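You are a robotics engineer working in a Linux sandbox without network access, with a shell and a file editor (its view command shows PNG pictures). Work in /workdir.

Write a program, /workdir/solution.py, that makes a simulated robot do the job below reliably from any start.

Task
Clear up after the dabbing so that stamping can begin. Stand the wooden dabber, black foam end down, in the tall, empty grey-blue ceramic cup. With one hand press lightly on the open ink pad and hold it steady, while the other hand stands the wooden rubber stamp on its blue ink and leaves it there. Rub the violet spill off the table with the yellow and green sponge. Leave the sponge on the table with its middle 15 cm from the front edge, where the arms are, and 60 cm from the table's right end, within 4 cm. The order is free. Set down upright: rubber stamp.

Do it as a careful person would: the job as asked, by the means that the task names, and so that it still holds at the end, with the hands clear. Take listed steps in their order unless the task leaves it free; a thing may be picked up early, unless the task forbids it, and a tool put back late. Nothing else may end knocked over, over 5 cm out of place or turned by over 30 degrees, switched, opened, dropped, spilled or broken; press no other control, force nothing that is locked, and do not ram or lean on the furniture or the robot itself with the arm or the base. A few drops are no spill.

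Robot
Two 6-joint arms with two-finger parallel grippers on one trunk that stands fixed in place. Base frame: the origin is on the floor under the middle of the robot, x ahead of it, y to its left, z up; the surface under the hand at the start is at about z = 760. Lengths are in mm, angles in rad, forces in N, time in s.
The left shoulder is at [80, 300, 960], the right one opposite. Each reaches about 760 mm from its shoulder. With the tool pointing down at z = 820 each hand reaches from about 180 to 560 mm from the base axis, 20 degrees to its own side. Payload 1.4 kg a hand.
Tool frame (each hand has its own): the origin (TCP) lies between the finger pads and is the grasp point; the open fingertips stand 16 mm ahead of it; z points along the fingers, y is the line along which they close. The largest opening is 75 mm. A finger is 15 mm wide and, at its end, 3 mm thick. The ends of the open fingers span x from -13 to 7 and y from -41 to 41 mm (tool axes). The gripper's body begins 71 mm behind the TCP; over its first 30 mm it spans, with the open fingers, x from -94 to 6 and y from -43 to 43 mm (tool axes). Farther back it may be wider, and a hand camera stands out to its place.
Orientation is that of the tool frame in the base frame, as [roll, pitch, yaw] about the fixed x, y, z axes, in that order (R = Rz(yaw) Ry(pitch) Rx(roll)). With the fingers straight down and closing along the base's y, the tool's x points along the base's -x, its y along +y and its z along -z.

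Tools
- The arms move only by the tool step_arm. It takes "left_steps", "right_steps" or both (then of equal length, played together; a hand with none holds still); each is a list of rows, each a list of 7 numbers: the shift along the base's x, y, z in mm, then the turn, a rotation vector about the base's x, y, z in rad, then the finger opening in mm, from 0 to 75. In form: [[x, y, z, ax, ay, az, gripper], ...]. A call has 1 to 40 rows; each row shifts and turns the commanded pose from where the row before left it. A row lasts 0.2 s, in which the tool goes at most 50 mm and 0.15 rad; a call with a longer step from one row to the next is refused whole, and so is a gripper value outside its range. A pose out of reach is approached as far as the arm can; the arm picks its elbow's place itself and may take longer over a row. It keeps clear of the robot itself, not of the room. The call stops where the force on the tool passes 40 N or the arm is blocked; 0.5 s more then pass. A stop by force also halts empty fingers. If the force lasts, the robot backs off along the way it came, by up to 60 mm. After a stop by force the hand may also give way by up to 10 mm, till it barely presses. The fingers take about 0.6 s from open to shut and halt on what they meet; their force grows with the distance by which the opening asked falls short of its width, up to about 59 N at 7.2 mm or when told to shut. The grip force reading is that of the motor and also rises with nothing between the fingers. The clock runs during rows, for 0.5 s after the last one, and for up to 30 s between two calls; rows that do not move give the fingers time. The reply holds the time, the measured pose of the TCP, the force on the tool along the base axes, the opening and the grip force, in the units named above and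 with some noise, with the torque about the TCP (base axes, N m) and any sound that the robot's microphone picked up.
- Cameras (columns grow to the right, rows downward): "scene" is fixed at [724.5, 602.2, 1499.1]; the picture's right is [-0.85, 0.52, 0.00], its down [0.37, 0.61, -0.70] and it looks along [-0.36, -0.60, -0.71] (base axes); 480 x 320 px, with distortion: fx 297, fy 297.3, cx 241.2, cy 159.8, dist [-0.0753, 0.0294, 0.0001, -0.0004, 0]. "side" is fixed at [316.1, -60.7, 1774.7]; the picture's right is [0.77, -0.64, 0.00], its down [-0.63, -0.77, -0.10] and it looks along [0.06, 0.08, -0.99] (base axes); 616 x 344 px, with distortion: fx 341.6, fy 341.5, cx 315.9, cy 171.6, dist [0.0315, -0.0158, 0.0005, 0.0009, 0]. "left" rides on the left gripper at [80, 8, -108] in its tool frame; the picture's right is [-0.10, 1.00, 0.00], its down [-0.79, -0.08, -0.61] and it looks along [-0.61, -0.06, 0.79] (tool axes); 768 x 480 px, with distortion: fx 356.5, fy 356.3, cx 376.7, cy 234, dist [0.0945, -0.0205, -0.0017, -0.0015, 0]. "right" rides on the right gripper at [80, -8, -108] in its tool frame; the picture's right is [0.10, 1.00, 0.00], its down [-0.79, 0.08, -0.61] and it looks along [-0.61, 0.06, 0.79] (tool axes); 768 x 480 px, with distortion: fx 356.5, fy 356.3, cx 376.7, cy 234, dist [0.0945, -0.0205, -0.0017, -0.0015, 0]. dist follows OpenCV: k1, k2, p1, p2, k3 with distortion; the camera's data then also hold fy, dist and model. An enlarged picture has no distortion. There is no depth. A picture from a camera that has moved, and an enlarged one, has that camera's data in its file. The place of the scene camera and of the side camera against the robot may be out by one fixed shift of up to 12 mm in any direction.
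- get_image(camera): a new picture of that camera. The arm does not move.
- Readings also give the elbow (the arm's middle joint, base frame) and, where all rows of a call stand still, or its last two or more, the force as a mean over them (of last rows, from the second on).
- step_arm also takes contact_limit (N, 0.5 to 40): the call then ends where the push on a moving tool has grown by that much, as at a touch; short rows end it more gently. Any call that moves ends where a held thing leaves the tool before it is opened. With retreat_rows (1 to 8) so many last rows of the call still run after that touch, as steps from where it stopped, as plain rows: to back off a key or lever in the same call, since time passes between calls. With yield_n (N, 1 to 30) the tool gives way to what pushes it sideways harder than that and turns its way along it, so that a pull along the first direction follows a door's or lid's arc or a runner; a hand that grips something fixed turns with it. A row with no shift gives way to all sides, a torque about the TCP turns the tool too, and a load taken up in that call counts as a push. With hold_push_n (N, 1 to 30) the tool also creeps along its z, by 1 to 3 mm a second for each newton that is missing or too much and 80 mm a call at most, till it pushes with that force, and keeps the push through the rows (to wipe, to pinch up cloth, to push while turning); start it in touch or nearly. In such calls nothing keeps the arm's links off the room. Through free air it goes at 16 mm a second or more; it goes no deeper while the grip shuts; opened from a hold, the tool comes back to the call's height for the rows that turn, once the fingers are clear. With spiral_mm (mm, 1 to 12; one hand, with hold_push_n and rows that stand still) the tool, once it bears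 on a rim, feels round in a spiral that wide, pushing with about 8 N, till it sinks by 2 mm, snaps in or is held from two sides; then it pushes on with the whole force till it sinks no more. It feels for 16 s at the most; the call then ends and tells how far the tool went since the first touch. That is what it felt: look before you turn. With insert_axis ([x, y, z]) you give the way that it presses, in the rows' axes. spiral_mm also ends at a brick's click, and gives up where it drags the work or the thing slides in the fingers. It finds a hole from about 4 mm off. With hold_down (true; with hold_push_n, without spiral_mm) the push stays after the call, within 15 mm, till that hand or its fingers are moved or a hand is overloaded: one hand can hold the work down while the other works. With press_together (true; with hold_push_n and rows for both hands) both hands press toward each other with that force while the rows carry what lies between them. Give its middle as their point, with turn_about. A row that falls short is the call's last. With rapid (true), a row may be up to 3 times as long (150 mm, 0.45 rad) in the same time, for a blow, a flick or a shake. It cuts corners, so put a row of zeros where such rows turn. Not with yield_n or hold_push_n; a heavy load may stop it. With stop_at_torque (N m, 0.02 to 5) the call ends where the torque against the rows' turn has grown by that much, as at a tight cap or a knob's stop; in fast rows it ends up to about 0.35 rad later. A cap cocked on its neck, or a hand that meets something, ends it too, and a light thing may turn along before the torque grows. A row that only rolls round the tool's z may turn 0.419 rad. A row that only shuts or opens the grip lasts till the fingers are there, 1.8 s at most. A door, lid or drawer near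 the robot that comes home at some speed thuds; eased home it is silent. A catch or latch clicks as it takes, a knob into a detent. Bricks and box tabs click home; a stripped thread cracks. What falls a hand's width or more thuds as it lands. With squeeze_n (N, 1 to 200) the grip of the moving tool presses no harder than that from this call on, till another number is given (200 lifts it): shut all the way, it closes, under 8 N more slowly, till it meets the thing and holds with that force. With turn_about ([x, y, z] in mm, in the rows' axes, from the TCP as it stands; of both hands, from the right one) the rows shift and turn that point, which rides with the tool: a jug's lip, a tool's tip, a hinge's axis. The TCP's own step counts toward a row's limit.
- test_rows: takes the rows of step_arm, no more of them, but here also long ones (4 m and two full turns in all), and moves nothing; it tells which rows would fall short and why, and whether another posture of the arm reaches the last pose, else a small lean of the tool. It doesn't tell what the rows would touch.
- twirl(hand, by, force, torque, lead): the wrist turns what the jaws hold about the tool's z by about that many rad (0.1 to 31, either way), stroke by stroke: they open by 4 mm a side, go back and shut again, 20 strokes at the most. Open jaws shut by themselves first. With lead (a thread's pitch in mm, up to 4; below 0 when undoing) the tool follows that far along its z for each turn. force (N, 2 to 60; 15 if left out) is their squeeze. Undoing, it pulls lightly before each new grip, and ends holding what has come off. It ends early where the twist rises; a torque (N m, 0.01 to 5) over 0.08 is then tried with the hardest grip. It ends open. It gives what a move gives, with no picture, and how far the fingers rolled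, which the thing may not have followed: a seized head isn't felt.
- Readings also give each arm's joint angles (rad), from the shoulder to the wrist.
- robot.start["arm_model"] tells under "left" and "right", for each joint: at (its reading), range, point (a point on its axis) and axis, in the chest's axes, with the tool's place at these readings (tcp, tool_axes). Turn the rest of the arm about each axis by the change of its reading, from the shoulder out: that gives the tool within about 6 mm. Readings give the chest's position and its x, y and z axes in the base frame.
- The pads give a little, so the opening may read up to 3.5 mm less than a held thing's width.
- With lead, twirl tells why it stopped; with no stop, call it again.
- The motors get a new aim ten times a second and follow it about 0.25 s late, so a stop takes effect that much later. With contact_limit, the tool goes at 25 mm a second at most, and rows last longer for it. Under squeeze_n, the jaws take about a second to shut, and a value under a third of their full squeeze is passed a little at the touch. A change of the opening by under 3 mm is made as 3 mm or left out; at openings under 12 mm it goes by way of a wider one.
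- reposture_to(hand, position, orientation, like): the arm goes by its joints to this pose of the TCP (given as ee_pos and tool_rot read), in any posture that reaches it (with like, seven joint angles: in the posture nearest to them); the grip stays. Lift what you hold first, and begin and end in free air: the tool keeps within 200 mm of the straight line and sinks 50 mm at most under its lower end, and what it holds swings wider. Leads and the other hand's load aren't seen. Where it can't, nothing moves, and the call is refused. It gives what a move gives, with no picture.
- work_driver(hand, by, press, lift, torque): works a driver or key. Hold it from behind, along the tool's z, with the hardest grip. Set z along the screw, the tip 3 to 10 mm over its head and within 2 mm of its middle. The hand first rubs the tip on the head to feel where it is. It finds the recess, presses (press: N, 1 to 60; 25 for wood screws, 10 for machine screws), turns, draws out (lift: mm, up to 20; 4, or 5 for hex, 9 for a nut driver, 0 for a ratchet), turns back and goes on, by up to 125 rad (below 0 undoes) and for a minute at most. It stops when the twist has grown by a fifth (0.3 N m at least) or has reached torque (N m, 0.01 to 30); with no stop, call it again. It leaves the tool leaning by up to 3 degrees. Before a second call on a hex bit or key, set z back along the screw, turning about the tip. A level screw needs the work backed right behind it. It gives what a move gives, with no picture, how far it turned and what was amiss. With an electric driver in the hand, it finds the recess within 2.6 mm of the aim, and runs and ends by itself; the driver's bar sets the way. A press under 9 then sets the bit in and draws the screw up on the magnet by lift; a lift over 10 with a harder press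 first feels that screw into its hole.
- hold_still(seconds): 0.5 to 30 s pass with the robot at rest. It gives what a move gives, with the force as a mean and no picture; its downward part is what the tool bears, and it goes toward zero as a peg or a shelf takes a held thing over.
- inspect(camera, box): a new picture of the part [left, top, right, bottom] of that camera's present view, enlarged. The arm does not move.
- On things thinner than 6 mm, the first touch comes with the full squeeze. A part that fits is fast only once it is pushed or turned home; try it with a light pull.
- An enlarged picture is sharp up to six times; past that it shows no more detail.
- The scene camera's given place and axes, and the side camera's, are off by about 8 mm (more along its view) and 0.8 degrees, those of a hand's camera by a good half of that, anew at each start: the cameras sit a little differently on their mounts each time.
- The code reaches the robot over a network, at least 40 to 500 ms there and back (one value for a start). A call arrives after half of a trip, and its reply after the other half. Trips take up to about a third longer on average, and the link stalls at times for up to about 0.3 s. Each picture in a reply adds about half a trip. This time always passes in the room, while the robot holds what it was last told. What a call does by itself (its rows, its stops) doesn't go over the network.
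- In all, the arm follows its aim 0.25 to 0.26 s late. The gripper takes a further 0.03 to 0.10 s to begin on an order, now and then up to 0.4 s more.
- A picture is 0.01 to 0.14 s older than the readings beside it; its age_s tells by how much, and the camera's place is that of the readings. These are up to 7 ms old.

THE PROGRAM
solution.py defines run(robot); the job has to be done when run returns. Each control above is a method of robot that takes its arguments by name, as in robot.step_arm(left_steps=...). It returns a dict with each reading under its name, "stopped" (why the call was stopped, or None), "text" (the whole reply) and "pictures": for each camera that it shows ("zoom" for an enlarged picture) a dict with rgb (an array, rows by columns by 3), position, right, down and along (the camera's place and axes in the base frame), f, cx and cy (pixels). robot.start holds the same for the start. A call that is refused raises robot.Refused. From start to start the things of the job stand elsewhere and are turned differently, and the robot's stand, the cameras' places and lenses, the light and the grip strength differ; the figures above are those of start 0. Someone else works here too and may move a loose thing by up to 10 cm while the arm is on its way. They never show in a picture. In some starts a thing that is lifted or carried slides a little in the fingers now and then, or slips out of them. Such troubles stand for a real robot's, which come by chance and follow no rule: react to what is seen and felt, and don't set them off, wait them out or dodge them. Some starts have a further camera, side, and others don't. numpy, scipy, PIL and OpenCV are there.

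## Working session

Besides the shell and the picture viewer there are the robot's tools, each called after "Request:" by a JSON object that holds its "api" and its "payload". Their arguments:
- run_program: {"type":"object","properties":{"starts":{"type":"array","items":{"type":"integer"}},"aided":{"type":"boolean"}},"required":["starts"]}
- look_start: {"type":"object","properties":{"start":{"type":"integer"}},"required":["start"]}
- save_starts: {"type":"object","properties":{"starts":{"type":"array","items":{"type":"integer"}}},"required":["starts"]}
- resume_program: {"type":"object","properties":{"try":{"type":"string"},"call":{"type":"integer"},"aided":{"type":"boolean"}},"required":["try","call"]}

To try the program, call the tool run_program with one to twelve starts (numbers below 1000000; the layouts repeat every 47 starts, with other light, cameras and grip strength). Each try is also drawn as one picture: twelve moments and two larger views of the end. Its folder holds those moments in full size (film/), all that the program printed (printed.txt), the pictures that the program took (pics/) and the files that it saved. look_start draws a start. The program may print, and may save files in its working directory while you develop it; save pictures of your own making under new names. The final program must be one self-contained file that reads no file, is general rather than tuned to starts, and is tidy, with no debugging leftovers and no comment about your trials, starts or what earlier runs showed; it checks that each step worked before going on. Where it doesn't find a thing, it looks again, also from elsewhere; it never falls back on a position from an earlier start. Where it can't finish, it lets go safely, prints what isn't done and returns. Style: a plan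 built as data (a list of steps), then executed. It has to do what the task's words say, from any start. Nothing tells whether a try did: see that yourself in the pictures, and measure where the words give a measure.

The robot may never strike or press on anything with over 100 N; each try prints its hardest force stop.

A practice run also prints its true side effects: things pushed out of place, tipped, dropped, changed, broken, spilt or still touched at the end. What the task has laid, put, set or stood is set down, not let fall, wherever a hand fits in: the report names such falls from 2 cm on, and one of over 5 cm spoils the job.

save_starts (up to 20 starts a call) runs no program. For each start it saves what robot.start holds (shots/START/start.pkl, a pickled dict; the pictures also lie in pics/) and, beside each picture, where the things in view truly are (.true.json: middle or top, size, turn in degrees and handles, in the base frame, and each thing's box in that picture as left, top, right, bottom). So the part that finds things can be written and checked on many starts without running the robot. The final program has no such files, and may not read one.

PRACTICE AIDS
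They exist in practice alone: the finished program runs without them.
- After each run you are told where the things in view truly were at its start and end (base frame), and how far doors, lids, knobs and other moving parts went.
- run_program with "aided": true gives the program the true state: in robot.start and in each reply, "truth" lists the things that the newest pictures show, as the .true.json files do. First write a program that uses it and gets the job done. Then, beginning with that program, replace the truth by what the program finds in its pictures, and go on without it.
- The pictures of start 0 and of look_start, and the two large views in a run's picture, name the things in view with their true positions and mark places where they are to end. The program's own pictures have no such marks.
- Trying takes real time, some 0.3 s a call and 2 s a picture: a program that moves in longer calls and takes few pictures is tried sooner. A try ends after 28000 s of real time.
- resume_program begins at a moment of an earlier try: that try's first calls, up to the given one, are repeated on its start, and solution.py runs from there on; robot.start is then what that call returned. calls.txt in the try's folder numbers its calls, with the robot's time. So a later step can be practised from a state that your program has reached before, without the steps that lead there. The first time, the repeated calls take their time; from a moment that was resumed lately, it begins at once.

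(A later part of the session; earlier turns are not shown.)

```bash
cd /workdir/dev; cat p5_eyes.py p6_handle.py
```

```text
from p4_rig import *


# ---------------------------------------------------------------- looking

WORK_AREA = np.array([500.0, 0.0, TABLE_Z])
# Where the left hand goes to look over the table, the right one opposite: x, y, heading and tilt.
SCAN = [(300, 100, -40, 0), (450, 80, -20, 15), (450, 330, 0, 15), (280, 400, 30, 0)]


class Eyes:
    """The cameras: they keep the belief up to date."""

    def __init__(self, robot, belief, arms):
        self.robot, self.belief, self.arms = robot, belief, arms
        pictures = robot.start["pictures"]
        self.fixed = [camera for camera in ("scene", "side") if camera in pictures]
        self.mount = {hand: measure_mount(View(hand, pictures[hand]), arms.reading(hand), arms.width(hand))
                      for hand in SIDE}
        self.looked_from = {hand: arms.reading(hand) for hand in SIDE}

    def prepared(self, view):
        """Corrects a view's camera, and marks what the arms cover."""
        self.belief.correct(view)
        for hand in SIDE:
            if hand != view.camera:
                for middle, radius in zip(*self.arms.balls(hand)):
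                    if (middle - view.eye.at) @ view.eye.turn[:, 2] > 50:
                        cv2.circle(view.open, np.round(view.project(middle)).astype(int).tolist(),
                                   int((radius + 4) * view.scale(middle)), 0.0, -1)
        return view

    def view(self, camera):
        view = View(camera, self.robot.get_image(camera=camera)["pictures"][camera])
        if camera in SIDE:
            tool, before = self.arms.reading(camera), self.looked_from[camera]
            self.belief.moved(camera, min(1.5, 0.05 + norm(tool.at - before.at) / 300
                                          + norm(spin_between(tool.turn, before.turn)) / 0.8))
            self.looked_from[camera] = tool
            view.eye, view.carrier, view.mount = tool * self.mount[camera], tool, self.mount[camera]
            hide(view, finger_parts(self.arms.width(camera)), tool)
            view.open[int(0.7 * view.size[1]):] = 0
        return self.prepared(view)

    def zoom(self, whole, point):
        half = max(110 * whole.scale(point), 20)
        middle = np.clip(whole.project(point), half, whole.size - half)
        reply = self.robot.inspect(camera=whole.camera, box=[int(b) for b in (*(middle - half), *(middle + half))])
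        return self.prepared(View(whole.camera, reply["pictures"]["zoom"], whole.white))

    def sight(self, view, name):
        """Looks for a thing at its expected place, leaving out where others cover it or blend with it."""
        whole, away = view.open.copy(), norm(self.belief.middle(name) - view.eye.at)
        for other, pose in self.arms.standing([name, "pad", *self.belief.lost]).items():
            offset = self.belief.middle(other) - view.eye.at
            if offset @ view.eye.turn[:, 2] > 60 and (norm(offset) < away or {name, other} == {"dabber", "stamp"}):
                hide(view, SHAPES[other], pose, 2)
        seen = self.belief.sight(view, name)
        view.open = whole
        return seen

    def support(self, point):
        """How high the pad, if it lies there, holds up a thing."""
        x, y, _ = self.belief.things["pad"].inverse()(point)
        return INK[2] if abs(x) < 55 and -72 < y < 0 else 0.0

    def search(self, view, name, around, radius, rests, enlarge=False):
        """Searches a view for a thing whose place is not known; tells how well it was seen."""
        for overlap, pose in candidates(view, name, around, radius, rests, 3):
            if overlap < 0.3:
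                break
            middle = pose(MIDDLE[name])
            if name != "pad" and "pad" in self.belief.things:
                lifted = (view.eye.at - middle) * INK[2] / (view.eye.at - middle)[2]
                pose = pose.shifted(lifted * (self.support(middle + lifted) > 0))
            closer = self.zoom(view, middle) if enlarge else view
            saved = self.belief.covariance.copy(), dict(self.belief.things)
            self.belief.put(name, pose, 25)
            seen = self.sight(closer, name)
            if seen:
                return seen
            self.belief.covariance, self.belief.things = saved
        return 0.0

    def scan(self):
        """Views of the whole table from the free hands, taken one by one as they are asked for."""
        for hand in [hand for hand in SIDE if hand not in self.arms.held]:
            for x, y, heading, tilt in SCAN:
                self.arms.travel(hand, Pose([x, y * SIDE[hand], 970], aimed(rad(heading) * SIDE[hand], rad(tilt))), 25)
                yield self.look(hand)[0]
            self.arms.park(hand)

    def survey(self, names, scan=True):
        """Finds things with the fixed cameras, else with those of the hands; gives those that were not found."""
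        missing = list(names)
        for whole in chain(map(self.view, self.fixed), self.scan() if scan else ()):
            fixed = whole.camera in self.fixed
            for name in names if fixed else list(missing):
                known = name in self.belief.things
                found = known and name not in self.belief.lost and self.sight(whole, name)
                if not found and name in missing:
                    found = self.search(whole, name, WORK_AREA, 560, RESTS[name][:None if known else 1], fixed)
                if found and name in missing:
                    missing.remove(name)
                self.belief.correct(whole)
            if not missing and whole.camera not in self.fixed[:-1]:
                break
        return missing

    def check_load(self, view):
        """Measures how a thing sits in the fingers, and marks what it covers."""
        hand = view.camera
        name, grip = self.arms.held[hand]
        parts, tool = SHAPES[name], self.arms.tool(hand)
        pose = tool * grip
        effect = np.kron(np.eye(2), tool.turn)
        effect[:3, 3:] = np.cross(tool.turn.T, pose(MIDDLE[name]) - tool.at).T
        covariance = effect @ np.diag([5, 1, 5, 0.04, 0.2, 0.04]) ** 2 @ effect.T + np.diag([0.5] * 3 + [0.01] * 3) ** 2
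        tries = [pose.swung(tool.turn[:, 1] * swing, tool.at) for swing in (0, -0.25, 0.25)]
        fits = [fit_outline(view, parts, start, covariance, reaches=(24, 16, 10, 6, 4, 3, 3))[2] for start in tries]
        score, pose = max(((agreement(view, parts, fit)[0] - 0.02 * k, fit) for k, fit in enumerate(fits)),
                          key=lambda item: item[0])
        self.last_load = score, pose
        if score > np.clip(agreement(view, parts, tool * grip)[0] + 0.15, 0.6, 0.8):
            self.arms.held[hand] = name, tool.inverse() * pose
        hide(view, parts, tool * self.arms.held[hand][1])

    def look(self, hand, name=None):
        """Takes in all that a hand's camera shows; gives the view and how well it shows the named thing."""
        view, seen = self.view(hand), 0.0
        if hand in self.arms.held:
            self.check_load(view)
        for other, pose in self.arms.standing([name, *self.belief.lost]).items():
            offset = self.belief.middle(other) - view.eye.at
            if norm(offset) < 520 and offset @ view.eye.turn[:, 2] > 80 and agreement(view, SHAPES[other], pose)[1] > 0.6:
                self.sight(view, other)
        if name:
            around = on_table(self.belief.middle(name)).at
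            seen = (self.sight(view, name) or self.search(view, name, around, 145, RESTS[name][:1])
                    or self.search(view, name, around, 145, RESTS[name][1:]))
        return view, seen

    def unmoved(self, hand, name):
        """Looks once more with a hand's camera, else with the fixed ones: is a thing still where it was?"""
        before = self.belief.middle(name)
        for view in chain([self.look(hand)[0]], map(self.view, self.fixed)):
            if self.sight(view, name) or self.search(view, name, before * FLAT + TABLE_Z * UP, 145, RESTS[name],
                                                     view.camera != hand):
                break
        return norm(self.belief.middle(name) - before) < 15

    def lookout(self, hand, points, near=None, avoid=(), but=(), steep=0.6):
        """A pose from which a hand's camera sees some points well, if possible close to another pose."""
        middle, mount = points.mean(0), self.mount[hand]
        toward = bearing(middle - arm_base(hand))
        turns = [aimed(toward + rad(heading), rad(tilt)) for heading in range(-60, 61, 20) for tilt in range(-10, 61, 12)]
        if near is not None:
            turns += [near.turn @ spin([0, rad(less), 0]) for less in (0, 10, 20, 30)]
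        sights = np.array([away * spin([-rad(side), 0, 0]) @ spin([0, -rad(up), 0]) @ UP for away in (170, 215, 265, 320)
                           for side in (-20, 0, 20) for up in (13, 20, 26)])
        turns = np.array(turns)[:, None]
        tools = Pose.row([Pose(middle - (turns @ (sights + mount.at)[..., None])[..., 0], turns)])
        local = tools.inverse()(points) - mount.at
        up, side = np.arctan2(-local[..., 0], local[..., 2]), np.arctan2(local[..., 1], local[..., 2])
        shown = ramp(up, rad(3), rad(8)) * ramp(up, rad(40), rad(30)) * ramp(np.abs(side), rad(42), rad(34))
        low = tools.at[:, 2] < TABLE_Z + 70
        ease = np.where((shown.mean(1) > 0.4) & ~low, 1.0, 0.0)
        ease[ease > 0] = self.arms.ease(hand, tools[ease > 0], self.arms.opening[hand])
        if not ease.any():
            raise Setback(f"the {hand} hand cannot get a view")
        tools, shown, ease = tools[ease > 0], shown[ease > 0], ease[ease > 0]
        eyes = tools(mount.at)
        rays = points[None, :, None] + (eyes[:, None, None] - points[None, :, None]) * np.linspace(0.05, 0.7, 9)[:, None]
        gaps = [distance_to(name, pose, rays) for name, pose in self.arms.standing(but).items()]
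        if hand in self.arms.held:
            name, grip = self.arms.held[hand]
            gaps.append(distance_to(name, grip, (rays - tools.at[:, None, None]) @ tools.turn[:, None]))
        gaps.append(ball_gap(rays.reshape(-1, 1, 3), np.zeros(1), self.arms.balls(OTHER[hand])).reshape(rays.shape[:3]))
        shown = shown * ramp(np.min(gaps, (0, 3)), 2, 12)
        for name, pose in self.arms.standing([*but, "pad"]).items():
            shown *= 0.7 + 0.3 * ramp(distance_to(name, pose, 2 * points[:, None] - rays).min(2), 2, 12)
        away = norm(eyes - middle, axis=1)
        score = 3 * shown.mean(1) + 1.5 * ease - away / 400 + 1.5 * ramp((eyes[:, 2] - middle[2]) / away, steep - 0.4, steep)
        if near is not None:
            score -= 0.7 * norm(spin_between(tools.turn, near.turn), axis=1) + norm(tools.at - near.at, axis=1) / 300
        for pose in avoid:
            score -= ramp(norm(eyes - pose(mount.at), axis=1), 160, 40)
        return tools[int(np.argmax(score))]

    def locate(self, hand, name, near=None):
        """Brings a hand's camera to a thing and measures its place, from several sides if need be."""
        tried = []
        for attempt in range(4):
            before = self.belief.middle(name)
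            points = self.belief.things[name](shape_points(name, 12))
            tried.append(self.lookout(hand, points, None if attempt > 1 else near, tried, [name]))
            self.arms.travel(hand, tried[-1])
            seen = self.look(hand, name)[1]
            shift = self.belief.middle(name) - before
            if seen and norm(shift) > 45:
                tried, near = [], None if near is None else near.shifted(shift)
            elif seen > 0.4:
                return
            elif attempt > 0:
                self.arms.park(hand)
                self.survey([name], scan=attempt > 1)
        raise Setback(f"the {name} is not seen")

    def find(self, name):
        """Makes sure that a thing's place is known."""
        if name in self.belief.lost and self.survey([name], scan=False):
            place = self.belief.middle(name)
            self.locate(min(SIDE, key=lambda hand: norm(place - arm_base(hand))), name)
from p5_eyes import *


# ---------------------------------------------------------------- taking and setting down

def grasps_at(height, headings, tilts, liked, leans=(0,)):
    """Tool poses on a thing's upright axis, and how much each is disliked; a lean lowers one finger."""
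    heading, tilt, lean = (rad(x).ravel() for x in np.meshgrid(headings, tilts, leans))
    turns = aimed(heading, tilt) @ spin(np.outer(lean, [1, 0, 0]))
    return (Pose(np.outer(height + 19 * np.abs(lean), UP) + turns @ [3.0, 0, 0], turns),
            0.25 * np.abs(tilt - rad(liked)) + 2 * np.abs(lean))


GRASPS = {"dabber": grasps_at(90, range(0, 360, 10), range(-140, 141, 10), 35),
          "stamp": grasps_at(61, range(0, 360, 10), range(-130, 131, 7), 30),
          "sponge": grasps_at(23, (0, 180), range(-45, 46, 5), 15, range(-16, 17, 4))}
# Finger openings to take a thing, to hold it and to leave it, and the least and most at which it is held.
GRIPS = {"dabber": (46, 0, 30, 3, 13), "stamp": (66, 0, 60, 22, 35), "sponge": (75, 38, 75, 30, 52)}
SQUEEZE = 35
FINGERTIP = np.array([[-5.0, 0, 15.5], [7.0, 0, 15.5]])


def backed_off(tools):
    """The poses from which the fingers go round a thing, and to which they leave it."""
    return tools.shifted(-40 * tools.turn[..., 2] + 22 * UP)


def seated(name, grasps):
    """The grasps once a thing has settled in the fingers: the sponge turns its flat sides to them."""
    if name != "sponge":
        return grasps
    across = grasps.turn[..., 1]
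    return Pose(grasps.at, spin(np.cross(across, np.sign(across[..., 1:2]) * [0, 1, 0])) @ grasps.turn)


def tip_height(tools):
    """How far the fingertips are above the table."""
    return tools(FINGERTIP)[..., 2].min(-1) - TABLE_Z


def pairs(poses, grasps):
    return Pose.row([Pose(poses.at[:, None], poses.turn[:, None]) * grasps])


class Target:
    """Where a thing is to go.

    poses() gives the poses that will do; the support is looked at first; guard() may object before the touch.
    """

    def __init__(self, poses, support=None, rise=40, guard=lambda: None):
        self.poses, self.support, self.rise, self.guard = poses, support, rise, guard


class Handler:
    """Takes things and sets them down."""

    def __init__(self, belief, arms, eyes):
        self.belief, self.arms, self.eyes = belief, arms, eyes
        self.blot = np.zeros((0, 3))
        self.last_hand = "right"

    def over_rim(self, tools):
        """How much higher the tool must stay for the opened fingers to clear the cup's rim."""
        balls = gripper_balls(GRIPS["dabber"][2])[:FINGER_BALLS]
        middles = self.belief.things["cup"].inverse()(tools(balls[:, :3]))
        near = np.abs(norm(middles[..., :2], axis=-1) - 32.5) < balls[:, 3] + 6
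        return np.where(near, CUP_RIM + 2 + balls[:, 3] - middles[..., 2], 0).max(-1).clip(0)

    def ease(self, hand, name, poses, grasps, rise=40, support=None):
        """A table of how easily a thing at each pose is taken or left with each grasp."""
        tools = pairs(poses, grasps)
        ease = np.where(np.abs(tools.turn[:, 2, 1]) < 0.3, 1.0, 0.0)
        if support == "cup":
            ease *= ramp(self.over_rim(tools), 15, 0)
        opening = GRIPS[name][2 if support else 0]
        for stage in (tools, tools.shifted(rise * UP), backed_off(tools)):
            if ease.any():
                ease[ease > 0] = np.minimum(ease[ease > 0], self.arms.ease(hand, stage[ease > 0], opening, (name, support)))
        return ease.reshape(len(poses), len(grasps))

    def face(self, name):
        """How a thing is to rest: upright, but the sponge as it lies."""
        return RESTS[name][int(name == "sponge" and self.belief.things[name].turn[2, 2] < 0)][0]

    def grasps(self, name, pose):
        """The grasps for a thing that rests in that pose, raised till the fingertips are above the table."""
        tools = pose * self.face(name) * GRASPS[name][0]
        return pose.inverse() * tools.shifted(np.outer((1 - tip_height(tools)).clip(0, 20), UP))

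    def takings(self, hand, name):
        """The grasps for a thing where it is, and how easy and how disliked each of them is."""
        pose = self.belief.things[name]
        grasps = self.grasps(name, pose)
        dislike = GRASPS[name][1] + np.abs((pose * grasps).turn[:, 2, 1])
        return grasps, self.ease(hand, name, Pose.row([pose]), grasps)[0], dislike

    def choose(self, hands, name, leave):
        """The best way to move a thing, with leave(hand, grasps) to rate the other end: (ease, hand, grasp)."""
        choices = []
        for hand in hands:
            grasps, take, dislike = self.takings(hand, name)
            other = np.zeros(len(take))
            if take.any():
                other[take > 0] = leave(hand, seated(name, grasps[take > 0])).max(0)
            ease = np.minimum(take, other)
            score = np.where(ease > 0, ease + 0.15 * (take + other) - dislike, -9)
            choices.append((score.max(), ease[np.argmax(score)], hand, grasps[np.argmax(score)]))
        return max(choices, key=lambda choice: choice[0])[1:]

    def leaving(self, name, target):
        return lambda hand, grasps: self.ease(hand, name, target.poses(), grasps, target.rise, target.support)

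    def lies(self, name):
        return abs(self.belief.things[name].turn[2, 2]) < 0.7

    def free_spots(self, name, lying=False):
        """Poses for a thing on the bare table near the front edge: upright, or lying as it does now."""
        places = patch(self.arms.front, np.arange(75, 260, 45), np.arange(-300, 301, 60)).reshape(-1, 3)
        room = np.min([distance_to(other, pose, places + 8 * UP) for other, pose in self.arms.standing([name]).items()], 0)
        if len(self.blot):
            room = np.minimum(room, norm(places[:, None] - self.blot, axis=2).min(1))
        places = places[room > min(70, room.max() - 1)]
        places = places[np.argsort(norm(places - (self.belief.middle(name) + WORK_AREA) / 2, axis=1))[:10]]
        rest = resting(name, self.belief.things[name].turn) if lying else self.face(name)
        return Pose.row([all_round(place, 45) for place in places]) * rest

    def stopover(self, name, leave, first_hands, hands, lying=False):
        """The best place to put a thing so that it can be taken anew: (ease, target)."""
        spots = self.free_spots(name, lying)
        anew = self.grasps(name, spots[0])

        def reach(hand, grasps, ease):
            good = np.argsort(-ease)[:np.count_nonzero(ease > 0.5 * ease.max())]
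            good = good[::1 + len(good) // 60]
            return np.minimum(self.ease(hand, name, spots, seated(name, grasps[good])), ease[good]).max(1, initial=0)

        even = anew[np.abs((spots[0] * anew).turn[:, 2, 1]) < 0.1]
        there = np.max([reach(hand, *self.takings(hand, name)[:2]) for hand in first_hands], 0)
        onward = np.max([reach(hand, even, leave(hand, even).max(0)) for hand in hands], 0)
        best = np.argmax(np.minimum(there, onward) + 0.1 * (there + onward))
        return min(there[best], onward[best]), Target(lambda: spots[[best]])

    def rearrange(self, name, leave, hands, ease=0.0):
        """Puts a thing down anew if that brings it within better reach; one that lies may have to be turned first."""
        better, spot = self.stopover(name, leave, SIDE, hands)
        if better <= ease + 0.1 and self.lies(name):
            upright = self.free_spots(name)[::3]
            better, spot = self.stopover(name, self.leaving(name, Target(lambda: upright)), SIDE, SIDE, lying=True)
        if better > ease + 0.1:
            self.arms.park(self.bring(name, spot, list(SIDE), stopovers=0))
        return better > ease + 0.1

    def take(self, hand, name, grasp):
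        """Takes a thing that the hand has just looked at and lifts it; tells whether it was still there."""
        arms, things = self.arms, self.belief.things
        _, shut, _, thinnest, thickest = GRIPS[name]
        before = self.belief.middle(name)
        arms.travel(hand, backed_off(things[name] * grasp), 3.0)
        if not self.eyes.look(hand, name)[1] or norm(self.belief.middle(name) - before) > 15:
            return False
        arms.arrive(hand, backed_off(things[name] * grasp), 3.0)
        arms.arrive(hand, things[name] * grasp, 2.0, 10)
        if tip_height(things[name] * grasp) < 2:
            arms.touch_down(hand, 1.0, 3)
        arms.grip(hand, shut, 5, squeeze_n=SQUEEZE)
        if not (arms.holds(hand) and thinnest < arms.width(hand) < thickest):
            arms.grip(hand, GRIPS[name][0])
            arms.arrive(hand, backed_off(arms.tool(hand)), 12, 10)
            self.belief.put(name, things[name], 30)
            return False
        grip = seated(name, things[name].inverse() * arms.tool(hand)).inverse()
        arms.held[hand], self.last_hand = (name, grip.shifted([0, -grip(grasp.at)[1], 0])), hand
        arms.rise(hand, 40)
        return True

    def pick(self, name, leave, hands, stopovers=3):
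        """Gets a thing into one of the hands with a grasp that leave() rates well; gives the hand."""
        for hand, (held, grip) in list(self.arms.held.items()):
            if held == name and hand in hands and leave(hand, Pose.row([grip.inverse()])).max() > 0:
                return hand
            self.put_aside(hand)
            self.arms.park(hand)
        self.eyes.find(name)
        looked = None
        for _ in range(9):
            ease, hand, grasp = self.choose(hands, name, leave)
            if looked in hands and hand != looked:
                ease, hand, grasp = max((ease - 0.2, hand, grasp), self.choose([looked], name, leave), key=lambda x: x[0])
            if ease < 0.2 and stopovers and self.rearrange(name, leave, hands, ease):
                looked, stopovers = None, stopovers - 1
                continue
            if ease <= 0:
                raise Setback(f"the {name} is out of reach")
            if hand != looked:
                if OTHER[hand] in hands:
                    self.arms.park(OTHER[hand])
                self.arms.opening[hand] = GRIPS[name][0]
                self.eyes.locate(hand, name, self.belief.things[name] * grasp)
                looked = hand
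            elif self.take(hand, name, grasp):
                return hand
            else:
                self.eyes.locate(hand, name, self.belief.things[name] * grasp)
        raise Setback(f"the {name} could not be taken")

    def landing(self, hand, target):
        """The best tool pose to leave the thing, as it is held, at a target: (ease, pose)."""
        name, grip = self.arms.held[hand]
        poses = target.poses()
        ease = self.ease(hand, name, poses, Pose.row([grip.inverse()]), target.rise, target.support)[:, 0]
        turn = norm(spin_between((poses * grip.inverse()).turn, self.arms.tool(hand).turn), axis=1)
        best = np.argmax(np.where(ease > 0, ease - 0.1 * turn, -9))
        return ease[best], poses[best] * grip.inverse()

    def hover(self, hand, target):
        """Carries the held thing to just above its target, and makes sure that the support is still there."""
        arms = self.arms
        for _ in range(3):
            if target.support:
                self.eyes.locate(hand, target.support, self.landing(hand, target)[1].shifted(target.rise * UP))
            else:
                self.eyes.look(hand)
            ease, tool = self.landing(hand, target)
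            if ease <= 0:
                raise Setback(f"the {arms.held[hand][0]} cannot be brought to its place as it is held")
            arms.travel(hand, tool.shifted(target.rise * UP), 6.0)
            if not target.support:
                self.eyes.look(hand)
            if not target.support or self.eyes.unmoved(hand, target.support):
                break

    def set_down(self, hand, target):
        """Stands the held thing at its target, opens the fingers and backs off."""
        arms = self.arms
        self.hover(hand, target)
        name, grip = arms.held[hand]
        tools, now = target.poses() * grip.inverse(), arms.tool(hand)
        tool = tools[np.argmin(norm(tools.at - now.at, axis=1) + 100 * norm(spin_between(tools.turn, now.turn), axis=1))]
        arms.arrive(hand, tool.shifted(target.rise * UP), 3.0)
        arms.arrive(hand, tool.shifted(14 * UP), 3.0, 10)
        target.guard()
        arms.touch_down(hand, 1.5)
        if arms.tool(hand).at[2] > tool.at[2] + 20:
            raise Setback(f"the {name} does not get down to its place")
        if target.support == "cup":
            self.belief.put("cup", self.belief.things["cup"], 5)
        self.release(hand, tool)

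    def release(self, hand, tool):
        """Opens the fingers, with the tool taken to be at that pose, and backs off."""
        name, grip = self.arms.held.pop(hand)
        self.belief.put(name, tool * grip, 6)
        self.arms.grip(hand, GRIPS[name][2], 4)
        self.arms.arrive(hand, backed_off(self.arms.tool(hand)), 12, 10)

    def bring(self, name, target, hands, stopovers=3):
        """Brings a thing to its target; gives the hand that did it."""
        hand = self.pick(name, self.leaving(name, target), hands, stopovers)
        self.set_down(hand, target)
        return hand

    def put_aside(self, hand):
        """Stands the held thing on a free spot of the table."""
        spots = self.free_spots(self.arms.held[hand][0])
        self.set_down(hand, Target(lambda: spots))
```

```bash
cd /workdir/dev; cat p7_job.py; cat devlog.py devsol.py lg.sh ed.py
```

```text
from p6_handle import *


# ---------------------------------------------------------------- the job

FROM_FRONT, FROM_RIGHT = 150.0, 600.0
PRESS, RUB = 3.0, 1.5
# Where a fingertip may press the pad, and how much each place is disliked: in the lid, else at the case's corners.
PRESS_POINTS = ([([x, y, 2.0], 0.002 * abs(x) + 0.003 * abs(y - 38)) for x in (-32, 0, 32) for y in (25, 38, 50)]
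                + [([x, y, 16.0], 0.45) for x in (-46, 46) for y in (-63, -6)])
RUB_PATTERN = np.array([(0, 0), (0, 0.5), (0, -0.5), (0, 1), (0, -1), (1, -1), (1, 0), (1, 1), (0, 1), (-1, 1), (-1, 0),
                        (-1, -1), (0, -1), (1, -1), (1, 1), (-1, 1), (-1, -1), (0, 0)]) @ np.eye(2, 3)
CUP_MOUTH = turned((27, CUP_RIM))


class Job:
    """The steps of the job, and the check of each."""

    def __init__(self, robot):
        self.belief = Belief()
        self.arms = Arms(robot, self.belief)
        self.eyes = Eyes(robot, self.belief, self.arms)
        self.handler = Handler(self.belief, self.arms, self.eyes)
        self.corner = self.presser = None
        self.stamped = self.rubbed = self.wet_known = False

    def park(self):
        """Takes the free hands out of the way; one that is hemmed in goes last."""
        hands = sorted(set(SIDE) - set(self.arms.held), key=lambda hand: -self.arms.tool(hand).at[2])
        for hand in hands:
            with suppress(Setback):
                self.arms.park(hand)
        for hand in hands:
            self.arms.park(hand)

    # Looking over the table

    def look_over(self):
        for hand in SIDE:
            self.arms.rise(hand, max(960 - self.arms.tool(hand).at[2], 10))
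        self.park()
        missing = self.eyes.survey(list(SHAPES))
        views = [self.eyes.look(hand)[0] for hand in SIDE] + [self.eyes.view(camera) for camera in self.eyes.fixed]
        length, front = find_edge(views, on_table(WORK_AREA), np.arange(-400, 100, 5.0), np.arange(-600, 600, 12.0),
                                  rad(np.arange(-60, 61, 1.0)))
        if missing or length < 150:
            raise Setback(f"not found: {missing or 'the front edge'}")
        self.arms.front = front
        for seen, view in enumerate(chain(views, self.eyes.scan()), 1):
            self.handler.blot = max(self.handler.blot, find_spill(view, self.strip()), key=len)
            if seen >= len(views) and len(self.handler.blot) > 100:
                break
        self.park()

    def strip(self):
        return patch(self.arms.front, np.arange(0, 300, 3.0), np.arange(-450, 450, 3.0))

    def all_found(self):
        return self.arms.front is not None and len(self.handler.blot) > 0

    # The dabber

    def stand_dabber(self):
        into_cup = Target(lambda: all_round(self.belief.things["cup"].at + CUP_FLOOR * UP, 10), "cup", 115)
        self.handler.bring("dabber", into_cup, list(SIDE))

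    def wood_in_cup(self, view):
        """The area of wood that a view shows in the cup's mouth."""
        cup, inside = self.belief.things["cup"], np.zeros(view.open.shape, np.uint8)
        cv2.fillConvexPoly(inside, cv2.convexHull(view.project(cup(CUP_MOUTH)).astype(np.int32)), 1)
        return (view.colour("wood") * inside * view.open).sum() / view.scale(cup.at + CUP_RIM * UP) ** 2

    def dabber_in_cup(self):
        belief, hand = self.belief, self.handler.last_hand
        if "dabber" not in belief.lost and norm((belief.middle("dabber") - belief.middle("cup"))[:2]) > 40:
            return False
        belief.lost.add("dabber")
        mouth = belief.things["cup"](CUP_MOUTH[::4])
        self.arms.travel(hand, self.eyes.lookout(hand, mouth, self.arms.tool(hand), but=["cup", "dabber"]))
        area = self.wood_in_cup(self.eyes.look(hand, "cup")[0])
        self.note("wood in cup", area)
        if area > 25:
            del belief.things["dabber"]
        else:
            belief.lose("dabber", belief.things["dabber"])
        return area > 25

    def note(self, *what):
        pass

    # The stamp

    def onto_ink(self, guard=lambda: None):
        return Target(lambda: self.belief.things["pad"] * all_round(INK, 180), "pad", 40, guard)

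    def pressings(self, hand):
        """Poses in which a hand's shut fingers touch the pad, and how much each is disliked."""
        heading, tilt, roll = rad(np.meshgrid(range(-60, 61, 10), range(0, 73, 6), (-85, -60, 0, 60, 85))).reshape(3, -1)
        tools, dislikes = [], []
        for point, dislike in PRESS_POINTS:
            place = self.belief.things["pad"](point)
            turns = aimed(bearing(place - arm_base(hand)) + heading, tilt, roll)
            lowest = FINGERTIP[np.argmin(turns[:, 2] @ FINGERTIP.T, axis=1)]
            tools.append(Pose(place - (turns @ lowest[..., None])[..., 0], turns))
            dislikes.append(dislike + 0.1 * np.abs(tilt - rad(30)) + 0.03 * np.abs(roll))
        return Pose.row(tools), np.concatenate(dislikes)

    def stampings(self, hand):
        """Good ways for a hand to stand the stamp on the ink: (worth, stamp's pose there, grasp, direct)."""
        grasps, take, dislike = self.handler.takings(hand, "stamp")
        target = self.onto_ink()
        leave = self.handler.leaving("stamp", target)(hand, grasps)
        worth = np.where(leave > 0, np.maximum(np.minimum(take, leave) + (take > 0.1), leave + 0.4) - dislike - 1, -9)
        order = np.argsort(-worth.ravel())[:np.count_nonzero(worth > max(worth.max() - 0.45, -2))]
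        return [(worth[goal, k], target.poses()[goal], grasps[k], take[k] > 0.1)
                for goal, k in zip(*np.unravel_index(order[::1 + len(order) // 20], worth.shape))]

    def plan_press(self, hand):
        """The best way for a hand to press the pad while the other one stamps: (score, pose, direct)."""
        arms, stamper = self.arms, OTHER[hand]
        presses, dislike = self.pressings(hand)
        stamp = self.belief.things["pad"](INK + shape_points("stamp", 120))
        alone = np.minimum(*(arms.ease(hand, presses.shifted(up * UP), 0, ["pad"], (stamp, np.full(len(stamp), -10.0)))
                             for up in (-3, 40)))
        best = np.argsort(np.where(alone > 0, dislike - alone, 9))[:min(np.count_nonzero(alone), 2000)]
        best = best[::1 + len(best) // 500]
        presses, dislike, alone = presses[best], dislike[best], alone[best]
        choice = (-9.0, None, True)
        for worth, goal, grasp, direct in self.stampings(stamper) if len(best) else ():
            tool = goal * grasp
            source = self.belief.things["stamp"] * grasp if direct else arms.rest(stamper)
            stages = Pose.row([tool, tool.shifted(50 * UP), backed_off(tool), source])
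            ease = np.minimum(alone, arms.ease(hand, presses, 0, ["pad"], arms.balls(stamper, stages, 60)))
            ends = arms.joints(stamper, Pose.row([source.shifted(70 * UP), tool.shifted(70 * UP)]))
            way = links_for(stamper, np.linspace(*ends, 6)[1:-1])[0]
            free = arms.ease(hand, presses, 0, ["pad"], arms.balls(stamper, way, 30))
            score = np.where(ease > 0, np.minimum(ease, 0.5) + 0.5 * ease + 0.4 * free - dislike + worth, -9)
            if score.max() > choice[0]:
                choice = (score.max(), presses[np.argmax(score)], direct)
        return choice

    def hold_pad(self):
        """Presses the pad with the hand that leaves the other one free to stamp."""
        arms, things = self.arms, self.belief.things
        self.stamped = False
        for _ in range(6):
            self.park()
            self.eyes.find("stamp")
            self.park()
            plans = {hand: self.plan_press(hand) for hand in SIDE}
            hand = max(plans, key=lambda hand: plans[hand][0])
            score, press, direct = plans[hand]
            self.note("press", hand, score, direct, press is not None and things["pad"].inverse()(press.at))
            if press is None:
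                break
            if not direct:
                self.handler.rearrange("stamp", self.handler.leaving("stamp", self.onto_ink()), [OTHER[hand]])
                continue
            on_pad = things["pad"].inverse() * press
            arms.opening[hand] = 0.0
            self.eyes.locate(hand, "pad", press.shifted(40 * UP))
            if norm((things["pad"] * on_pad).at - press.at) > 25:
                continue
            arms.travel(hand, (things["pad"] * on_pad).shifted(30 * UP), 4.0)
            if self.eyes.unmoved(hand, "pad"):
                arms.arrive(hand, (things["pad"] * on_pad).shifted(12 * UP), 2.5, 8)
                above = arms.tool(hand).at
                arms.touch_down(hand, PRESS, 12, hold_down=True)
                self.belief.put("pad", things["pad"].shifted(0.7 * (arms.tool(hand).at - above) * FLAT), 5)
                self.presser = hand
                self.note("pressed", arms.tool(hand).at - (things["pad"] * on_pad).at)
                return self.check_hold()
        raise Setback("the pad cannot be held while the stamp is stood on it")

    def check_hold(self):
        """Objects unless the pressing fingers are on the pad, at its height."""
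        tool = self.arms.tool(self.presser)
        x, y, _ = self.belief.things["pad"].inverse()(min(tool(FINGERTIP), key=lambda tip: tip[2]))
        self.note("hold", x, y, tip_height(tool), self.arms.readings[self.presser + "_ft_force"])
        if abs(x) > 60 or abs(y) > 76 or not (6 < tip_height(tool) < 28 if y < 0 else tip_height(tool) < 14):
            raise Setback("the pad is not held")

    def stand_stamp(self):
        self.handler.bring("stamp", self.onto_ink(self.check_hold), [OTHER[self.presser]], stopovers=0)
        self.stamped = True

    def release_pad(self):
        self.arms.park(OTHER[self.presser])
        self.arms.rise(self.presser, 40)

    def stamp_on_ink(self):
        if not self.stamped:
            return False
        self.park()
        self.eyes.locate(OTHER[self.presser], "stamp")
        stamp = self.belief.things["pad"].inverse() * self.belief.things["stamp"]
        foot = stamp(slab(58, 28, 0, 0, 2)) - INK
        self.note("stamp", stamp.at - INK, np.degrees(stamp.yaw))
        return stamp.turn[2, 2] > 0.95 and (np.abs(foot[:, :2]) < [49, 30]).all()

    # The table's corner

    def find_end(self, view, corner, span, depth):
        """How much of the table's right end a view shows, and how far it lies to the left of a guessed corner."""
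        length, end = find_edge([view], corner * Pose([0, 0, 0], spin(UP * np.pi / 2)), np.arange(-span, span, 3.0),
                                np.arange(-depth, -10, 6.0), rad(np.arange(-6, 7, 1.0)))
        self.note("end", view.camera, length, corner.inverse()(end([0, -70, 0]))[1], end([0, -70, 0]))
        return length, corner.inverse()(end([0, -70, 0]))[1]

    def follow_edge(self, corner):
        """Takes the right hand's camera along the front edge till it has seen the end twice; gives the corner."""
        tried, shifts = [], []
        self.arms.opening["right"] = 75.0
        while len(tried) < 7 and len(shifts) < 2:
            points = patch(corner, [30, 90], [-20, 20]).reshape(-1, 3)
            tried.append(self.eyes.lookout("right", points, avoid=tried[len(tried) - len(shifts):], steep=0.9))
            self.arms.travel("right", tried[-1])
            length, shift = self.find_end(self.eyes.look("right")[0], corner, 350, 200)
            if length > 35 and abs(shift) < 50:
                shifts.append(shift)
            else:
                corner, shifts = corner * Pose([0, shift if length > 35 else -150, 0]), []
        return corner * Pose([0, np.mean(shifts), 0]) if shifts else None

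    def measure_corner(self):
        """Measures the front edge anew, and the right end with a fixed camera that shows it, else with a hand."""
        arms = self.arms
        self.park()
        views = [self.eyes.view(camera) for camera in self.eyes.fixed]
        length, front = find_edge(views, arms.front, np.arange(-60, 60, 2.0), np.arange(-800, 600, 10.0),
                                  rad(np.arange(-4, 4, 0.2)))
        arms.front = front if length > 300 else arms.front
        self.note("front", length, arms.front.at, np.degrees(arms.front.yaw))
        guess = arms.front * Pose([0, arms.front.inverse()(arm_base("right"))[1] - 520, 0])
        length, shift = max(self.find_end(view, guess, 220, 450) for view in views)
        self.corner = guess * Pose([0, shift, 0]) if length > 140 else self.follow_edge(guess)
        self.note("corner", self.corner is not None and (self.corner.at, self.sponge_goal()))

    def corner_known(self):
        return self.corner is not None

    # The spill

    def see_spill(self, hands):
        """Looks round the spill's place with the fixed cameras and some hands; gives its violet and its dark points."""
        self.park()
        middle = on_table(self.handler.blot.mean(0))
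        area = patch(middle, np.arange(-120, 121, 2.0), np.arange(-120, 121, 2.0))
        inside = self.arms.front.inverse()(area)[..., 0] > 20
        found = []

        def examine(view):
            for name, pose in self.arms.standing().items():
                hide(view, SHAPES[name], pose, int(8 * view.scale(pose.at)) + 1)
            found.append(find_stains(view, area))
            self.note("stains", view.camera, [int(4 * marks.sum()) for marks in found[-1]])
            self.picture(view, area, found[-1])

        for camera in self.eyes.fixed:
            examine(self.eyes.zoom(self.eyes.view(camera), middle.at))
        for hand in hands:
            self.arms.opening[hand] = 75.0
            self.arms.travel(hand, self.eyes.lookout(hand, patch(middle, [-60, 0, 60], [-60, 0, 60]).reshape(-1, 3)))
            examine(self.eyes.look(hand)[0])
            self.arms.park(hand)
        violet, dark, seen = np.sum(found, 0)
        return area[(violet > 0) & inside], area[(dark > 0.5 * seen) & inside]

    def picture(self, *what):
        pass

    def measure_spill(self):
        if not self.wet_known:
            violet = self.see_spill([min(SIDE, key=lambda hand: norm(arm_base(hand) - self.handler.blot[0]))])[0]
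            self.handler.blot = np.vstack([self.handler.blot, violet])

    def rubbing(self, yaw):
        """The sponge's poses from the middle of the blot outward and round its rim, kept off the other things."""
        frame = on_table(self.handler.blot.mean(0), yaw)
        local = frame.inverse()(self.handler.blot)
        low, high = local.min(0), local.max(0)
        places = frame((low + high) / 2 + RUB_PATTERN * np.maximum((high - low) / 2 - [20, 5, 0], [15, 25, 0]))
        rim = patch(Pose(10 * UP, frame.turn), np.linspace(-47, 47, 7), np.linspace(-32, 32, 5)).reshape(-1, 3)
        for _ in range(4):
            for name, pose in self.arms.standing(["sponge"]).items():
                lack = (8 - distance_to(name, pose, places[:, None] + rim).min(1)).clip(0)
                away = (places - pose.at) * FLAT
                places = places + away * (lack / norm(away, axis=1))[:, None]
        return Pose(places, frame.turn)

    def rubbings(self, hand, grasps):
        """Ways to rub the blot, and a table of how well each goes with each grasp."""
        ways = [self.rubbing(rad(yaw)) for yaw in range(0, 360, 15)]
        table = []
        for way in ways:
            stops = way[5:13]
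            ease = self.arms.ease(hand, pairs(stops * self.handler.face("sponge"), grasps), 45, list(SHAPES)).reshape(len(stops), -1).min(0)
            inside = (np.abs(way.inverse()(self.handler.blot[::5])[..., :2]) < [40, 26]).all(-1).any(0)
            table.append(ease * ramp(inside.mean(), 0.6, 1.0))
        return ways, np.array(table)

    def rub_spill(self):
        arms = self.arms
        hand = self.handler.pick("sponge", lambda hand, grasps: self.rubbings(hand, grasps)[1], list(SIDE))
        self.eyes.look(hand)
        grasp = arms.held[hand][1].inverse()
        ways, table = self.rubbings(hand, Pose.row([grasp]))
        self.note("rub", table.ravel())
        if table.max() <= 0:
            raise Setback("the spill is out of reach")
        way = ways[np.argmax(table[:, 0])] * self.handler.face("sponge") * grasp
        arms.travel(hand, way[0].shifted(40 * UP), 6.0)
        arms.arrive(hand, way[0].shifted(10 * UP), 4.0, 8)
        arms.touch_down(hand, RUB, 20)
        self.rubbed = True
        arms.drag(hand, way.at, RUB)
        arms.rise(hand, 45)

    def spill_gone(self):
        if not self.rubbed:
            return False
        violet, dark = self.see_spill(SIDE)
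        self.wet_known = len(violet) > 2 or len(dark) > 12
        self.note("left", len(violet), len(dark))
        if self.wet_known:
            self.handler.blot = np.vstack([violet, dark])
        return not self.wet_known

    # The sponge

    def sponge_goal(self):
        return self.corner([FROM_FRONT, FROM_RIGHT, 0])

    def sponge_off(self):
        return norm((self.belief.middle("sponge") - self.sponge_goal())[:2]) > 15

    def leave_sponge(self):
        if self.corner is None:
            raise Setback("the sponge's place is not known")
        if "sponge" not in self.arms.standing() or self.sponge_off():
            place = Target(lambda: all_round(self.sponge_goal(), 15) * self.handler.face("sponge"))
            self.handler.bring("sponge", place, list(SIDE))

    def sponge_in_place(self):
        self.eyes.locate("right", "sponge")
        self.note("sponge", self.belief.middle("sponge") - self.sponge_goal(), self.sponge_goal())
        return not self.sponge_off()

    # When a step goes wrong

    def recover(self):
        """Lifts the hands, stands what they hold on the table and looks at everything anew."""
        arms = self.arms
        for hand in sorted(SIDE, key=lambda hand: -arms.tool(hand).at[2]):
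            if arms.tool(hand).at[2] < TABLE_Z + 130:
                with suppress(Setback):
                    arms.rise(hand, 50)
        for action in (self.park, self.look_again, self.empty_hands, self.park):
            with suppress(Setback):
                action()

    def look_again(self):
        self.eyes.survey(list(self.arms.standing()), scan=False)

    def empty_hands(self):
        for hand in list(self.arms.held):
            self.handler.put_aside(hand)

    def let_go(self):
        """Lowers whatever is still held onto what lies below it, and takes the hands away."""
        for hand in list(self.arms.held):
            with suppress(Setback):
                for _ in range(3):
                    self.arms.touch_down(hand, 1.5, 25)
                self.handler.release(hand, self.arms.tool(hand))
        with suppress(Setback):
            self.park()


# ---------------------------------------------------------------- the plan

Step = namedtuple("Step", "title actions check tries")

LOOK = Step("find the things", [Job.look_over], Job.all_found, 3)
DABBER = Step("stand the dabber in the cup", [Job.stand_dabber], Job.dabber_in_cup, 5)
STAMP = Step("stand the stamp on the held pad", [Job.hold_pad, Job.stand_stamp, Job.release_pad], Job.stamp_on_ink, 5)
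CORNER = Step("measure the table's right front corner", [Job.measure_corner], Job.corner_known, 2)
SPILL = Step("rub the spill off", [Job.measure_spill, Job.rub_spill, Job.leave_sponge], Job.spill_gone, 5)
SPONGE = Step("leave the sponge at its place", [Job.leave_sponge], Job.sponge_in_place, 4)
PLAN = [LOOK, DABBER, STAMP, CORNER, SPILL, SPONGE]


def went_well(job, title, actions):
    """Runs some actions or a check; after a setback, brings the arms to a safe state."""
    try:
        return [action(job) for action in actions][-1]
    except Setback as setback:
        print(f"{title}: {setback}")
        job.note("SETBACK", setback)
        job.recover()
        return False


def carry_out(job, step):
    job.note("STEP", step.title)
    for _ in range(step.tries):
        went_well(job, step.title, step.actions)
        if went_well(job, step.title, [step.check]):
            return True
        job.note("CHECK FAILED")
    return False


def run(robot):
    job = Job(Robot(robot))
    undone = list(PLAN)
    for step in PLAN:
        if carry_out(job, step):
            undone.remove(step)
        elif step is LOOK:
            break
    job.let_go()
    for step in undone:
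        print("not done:", step.title)
# development only: logs what the program sees and does against the truth
import sys,time; sys.path.insert(0,'/workdir/dev')
import numpy as np, cv2
from dv import NAMES, truepose, draw
np.set_printoptions(linewidth=200,suppress=True,precision=1)
class Spy:
    def __init__(s,robot,G):
        s.robot=robot; s.start=robot.start; s.Refused=robot.Refused; s.truth={}; s.f=open('log.txt','w'); s.n=0; s.G=G; s.t=0; s.note(robot.start); s.k=0; s.stains=[]
    def say(s,*a): print('%6.1f #%d'%(s.t,s.n),*a,file=s.f,flush=True)
    def held(s): return [NAMES[n] for n,_ in s.job.arms.held.values()] if 'job' in s.__dict__ else []
    def note(s,r):
        s.t=r.get('time',s.t)
        for t in r.get('truth') or []:
            if 'centre' in t:
                o=s.truth.get(t['name']); s.truth[t['name']]=t
                if o and t['name'] in NAMES.values() and np.abs(np.array(o['centre'])-t['centre']).max()>1.5 and (t['name'] in('ink pad','brush pot') or t['name'] not in s.held()): s.say('NOTE moved',t['name'],np.array(t['centre'])-o['centre'],'to',np.array(t['centre']),'tilt',t.get('tilt'))
    def __getattr__(s,name):
        f=getattr(s.robot,name)
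        def call(**k):
            r=f(**k); s.n+=1; s.note(r)
            if name in('step_arm','hold_still'):
                for h in('left','right'):
                    if h+'_steps' in k or name=='hold_still':
                        R=np.array(k.get(h+'_steps',[[0]*7]))
                        s.say(' ',h[0],len(R),R[:,:3].sum(0),'->',np.array(r[h+'_ee_pos']),'F',np.array(r[h+'_ft_force']),'w',r[h+'_grip_width'],r[h+'_grip_force'],{a:b for a,b in k.items() if 'steps' not in a} or '',r['stopped'] or '', r['text'][-300:] if 'sound' in r['text'].lower() or 'hear' in r['text'].lower() else '')
            return r
        return call
def attach(G,spy):
    Eyes,Belief=G['Eyes'],G['Belief']; SH=G['SHAPES']
    sight=Belief.sight
    def sight2(s,view,name):
        r=sight(s,view,name); o=''
        t=spy.truth.get(NAMES[name])
        if t: o='err %s tilt %s'%((s.middle(name)-t['centre']),t.get('tilt'))
        spy.say('    sight',view.camera,name,'OK' if r else 'NO',np.round(s.last[1:4],2).tolist(),s.last[4][:3],o); return r
    Belief.sight=sight2
    look=Eyes.look; recs=[]
    def picture(job,view,area,found):
        im=view.sample(view.rgb,view.project(area)); im[~found[2]]//=2; m=im.copy(); m[found[1]]=(255,160,0); m[found[0]]=(255,0,255)
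        spy.stains=spy.stains+[cv2.resize(np.vstack([im,m])[:,:,::-1],None,fx=1.4,fy=1.4,interpolation=cv2.INTER_NEAREST)]; cv2.imwrite('stains.png',np.hstack(spy.stains))
    G['Job'].picture=picture
    def look2(s,hand,name=None):
        s.last_load=None; v,r=look(s,hand,name); im=v.rgb.copy(); im[v.open<.5]//=2
        for n,p in s.arms.standing().items():
            if (s.belief.middle(n)-v.eye.at)@v.eye.turn[:,2]>60: draw(v,SH[n],p,im)
        o=''
        if s.last_load and hand in s.arms.held:
            n,g=s.arms.held[hand]; draw(v,SH[n],s.last_load[1],im,(0,255,0)); p=s.arms.tool(hand)*g; t=spy.truth.get(NAMES[n])
            o='load %.2f at %s axis %s'%(s.last_load[0],g.at,g.turn[:,2]*100)+(' err %s'%(p(G['MIDDLE'][n])-t['centre']) if t else '')
        spy.k+=1; cv2.putText(im,'%d %s %s %.2f'%(spy.k,hand,name,r),(5,470),0,1,(255,255,0),2); cv2.imwrite('look%02d.jpg'%spy.k,im[:,:,::-1])
        spy.say('look',spy.k,hand,name,'%.2f'%r,'cam',s.belief.error[hand][:3],np.degrees(s.belief.error[hand][6:]),o); return v,r
    Eyes.look=look2
import sys; sys.path.insert(0,'/workdir/dev')
import p7_job, traceback
from p7_job import *
import devlog
def run(robot):
    robot=devlog.Spy(robot,globals()); devlog.attach(globals(),robot)
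    Job.note=lambda s,*a: (setattr(robot,'job',s),robot.say('NOTE',*a))
    try: p7_job.run(robot)
    except Exception as e:
        robot.say(traceback.format_exc()); print('CRASH',repr(e)[:150],traceback.extract_tb(e.__traceback__)[-1][:3])
#!/bin/bash
# lg.sh RUN : notes, stops
grep -E "NOTE|stopped|SETBACK| NO " /workdir/runs/$1/log.txt | grep -v "dabber NO" | cut -c1-${2:-170}
import os; os.chdir('/workdir/dev')
def sub(f,a,b):
    s=open(f).read(); assert s.count(a)==1,(f,a[:60],s.count(a)); open(f,'w').write(s.replace(a,b))
def between(f,a,b,new):
    """replace from the start of a up to (not including) b"""
    s=open(f).read(); assert s.count(a)==1,(f,a,s.count(a)); i=s.index(a); j=s.index(b,i+len(a)) if b else len(s); open(f,'w').write(s[:i]+new+s[j:])
```

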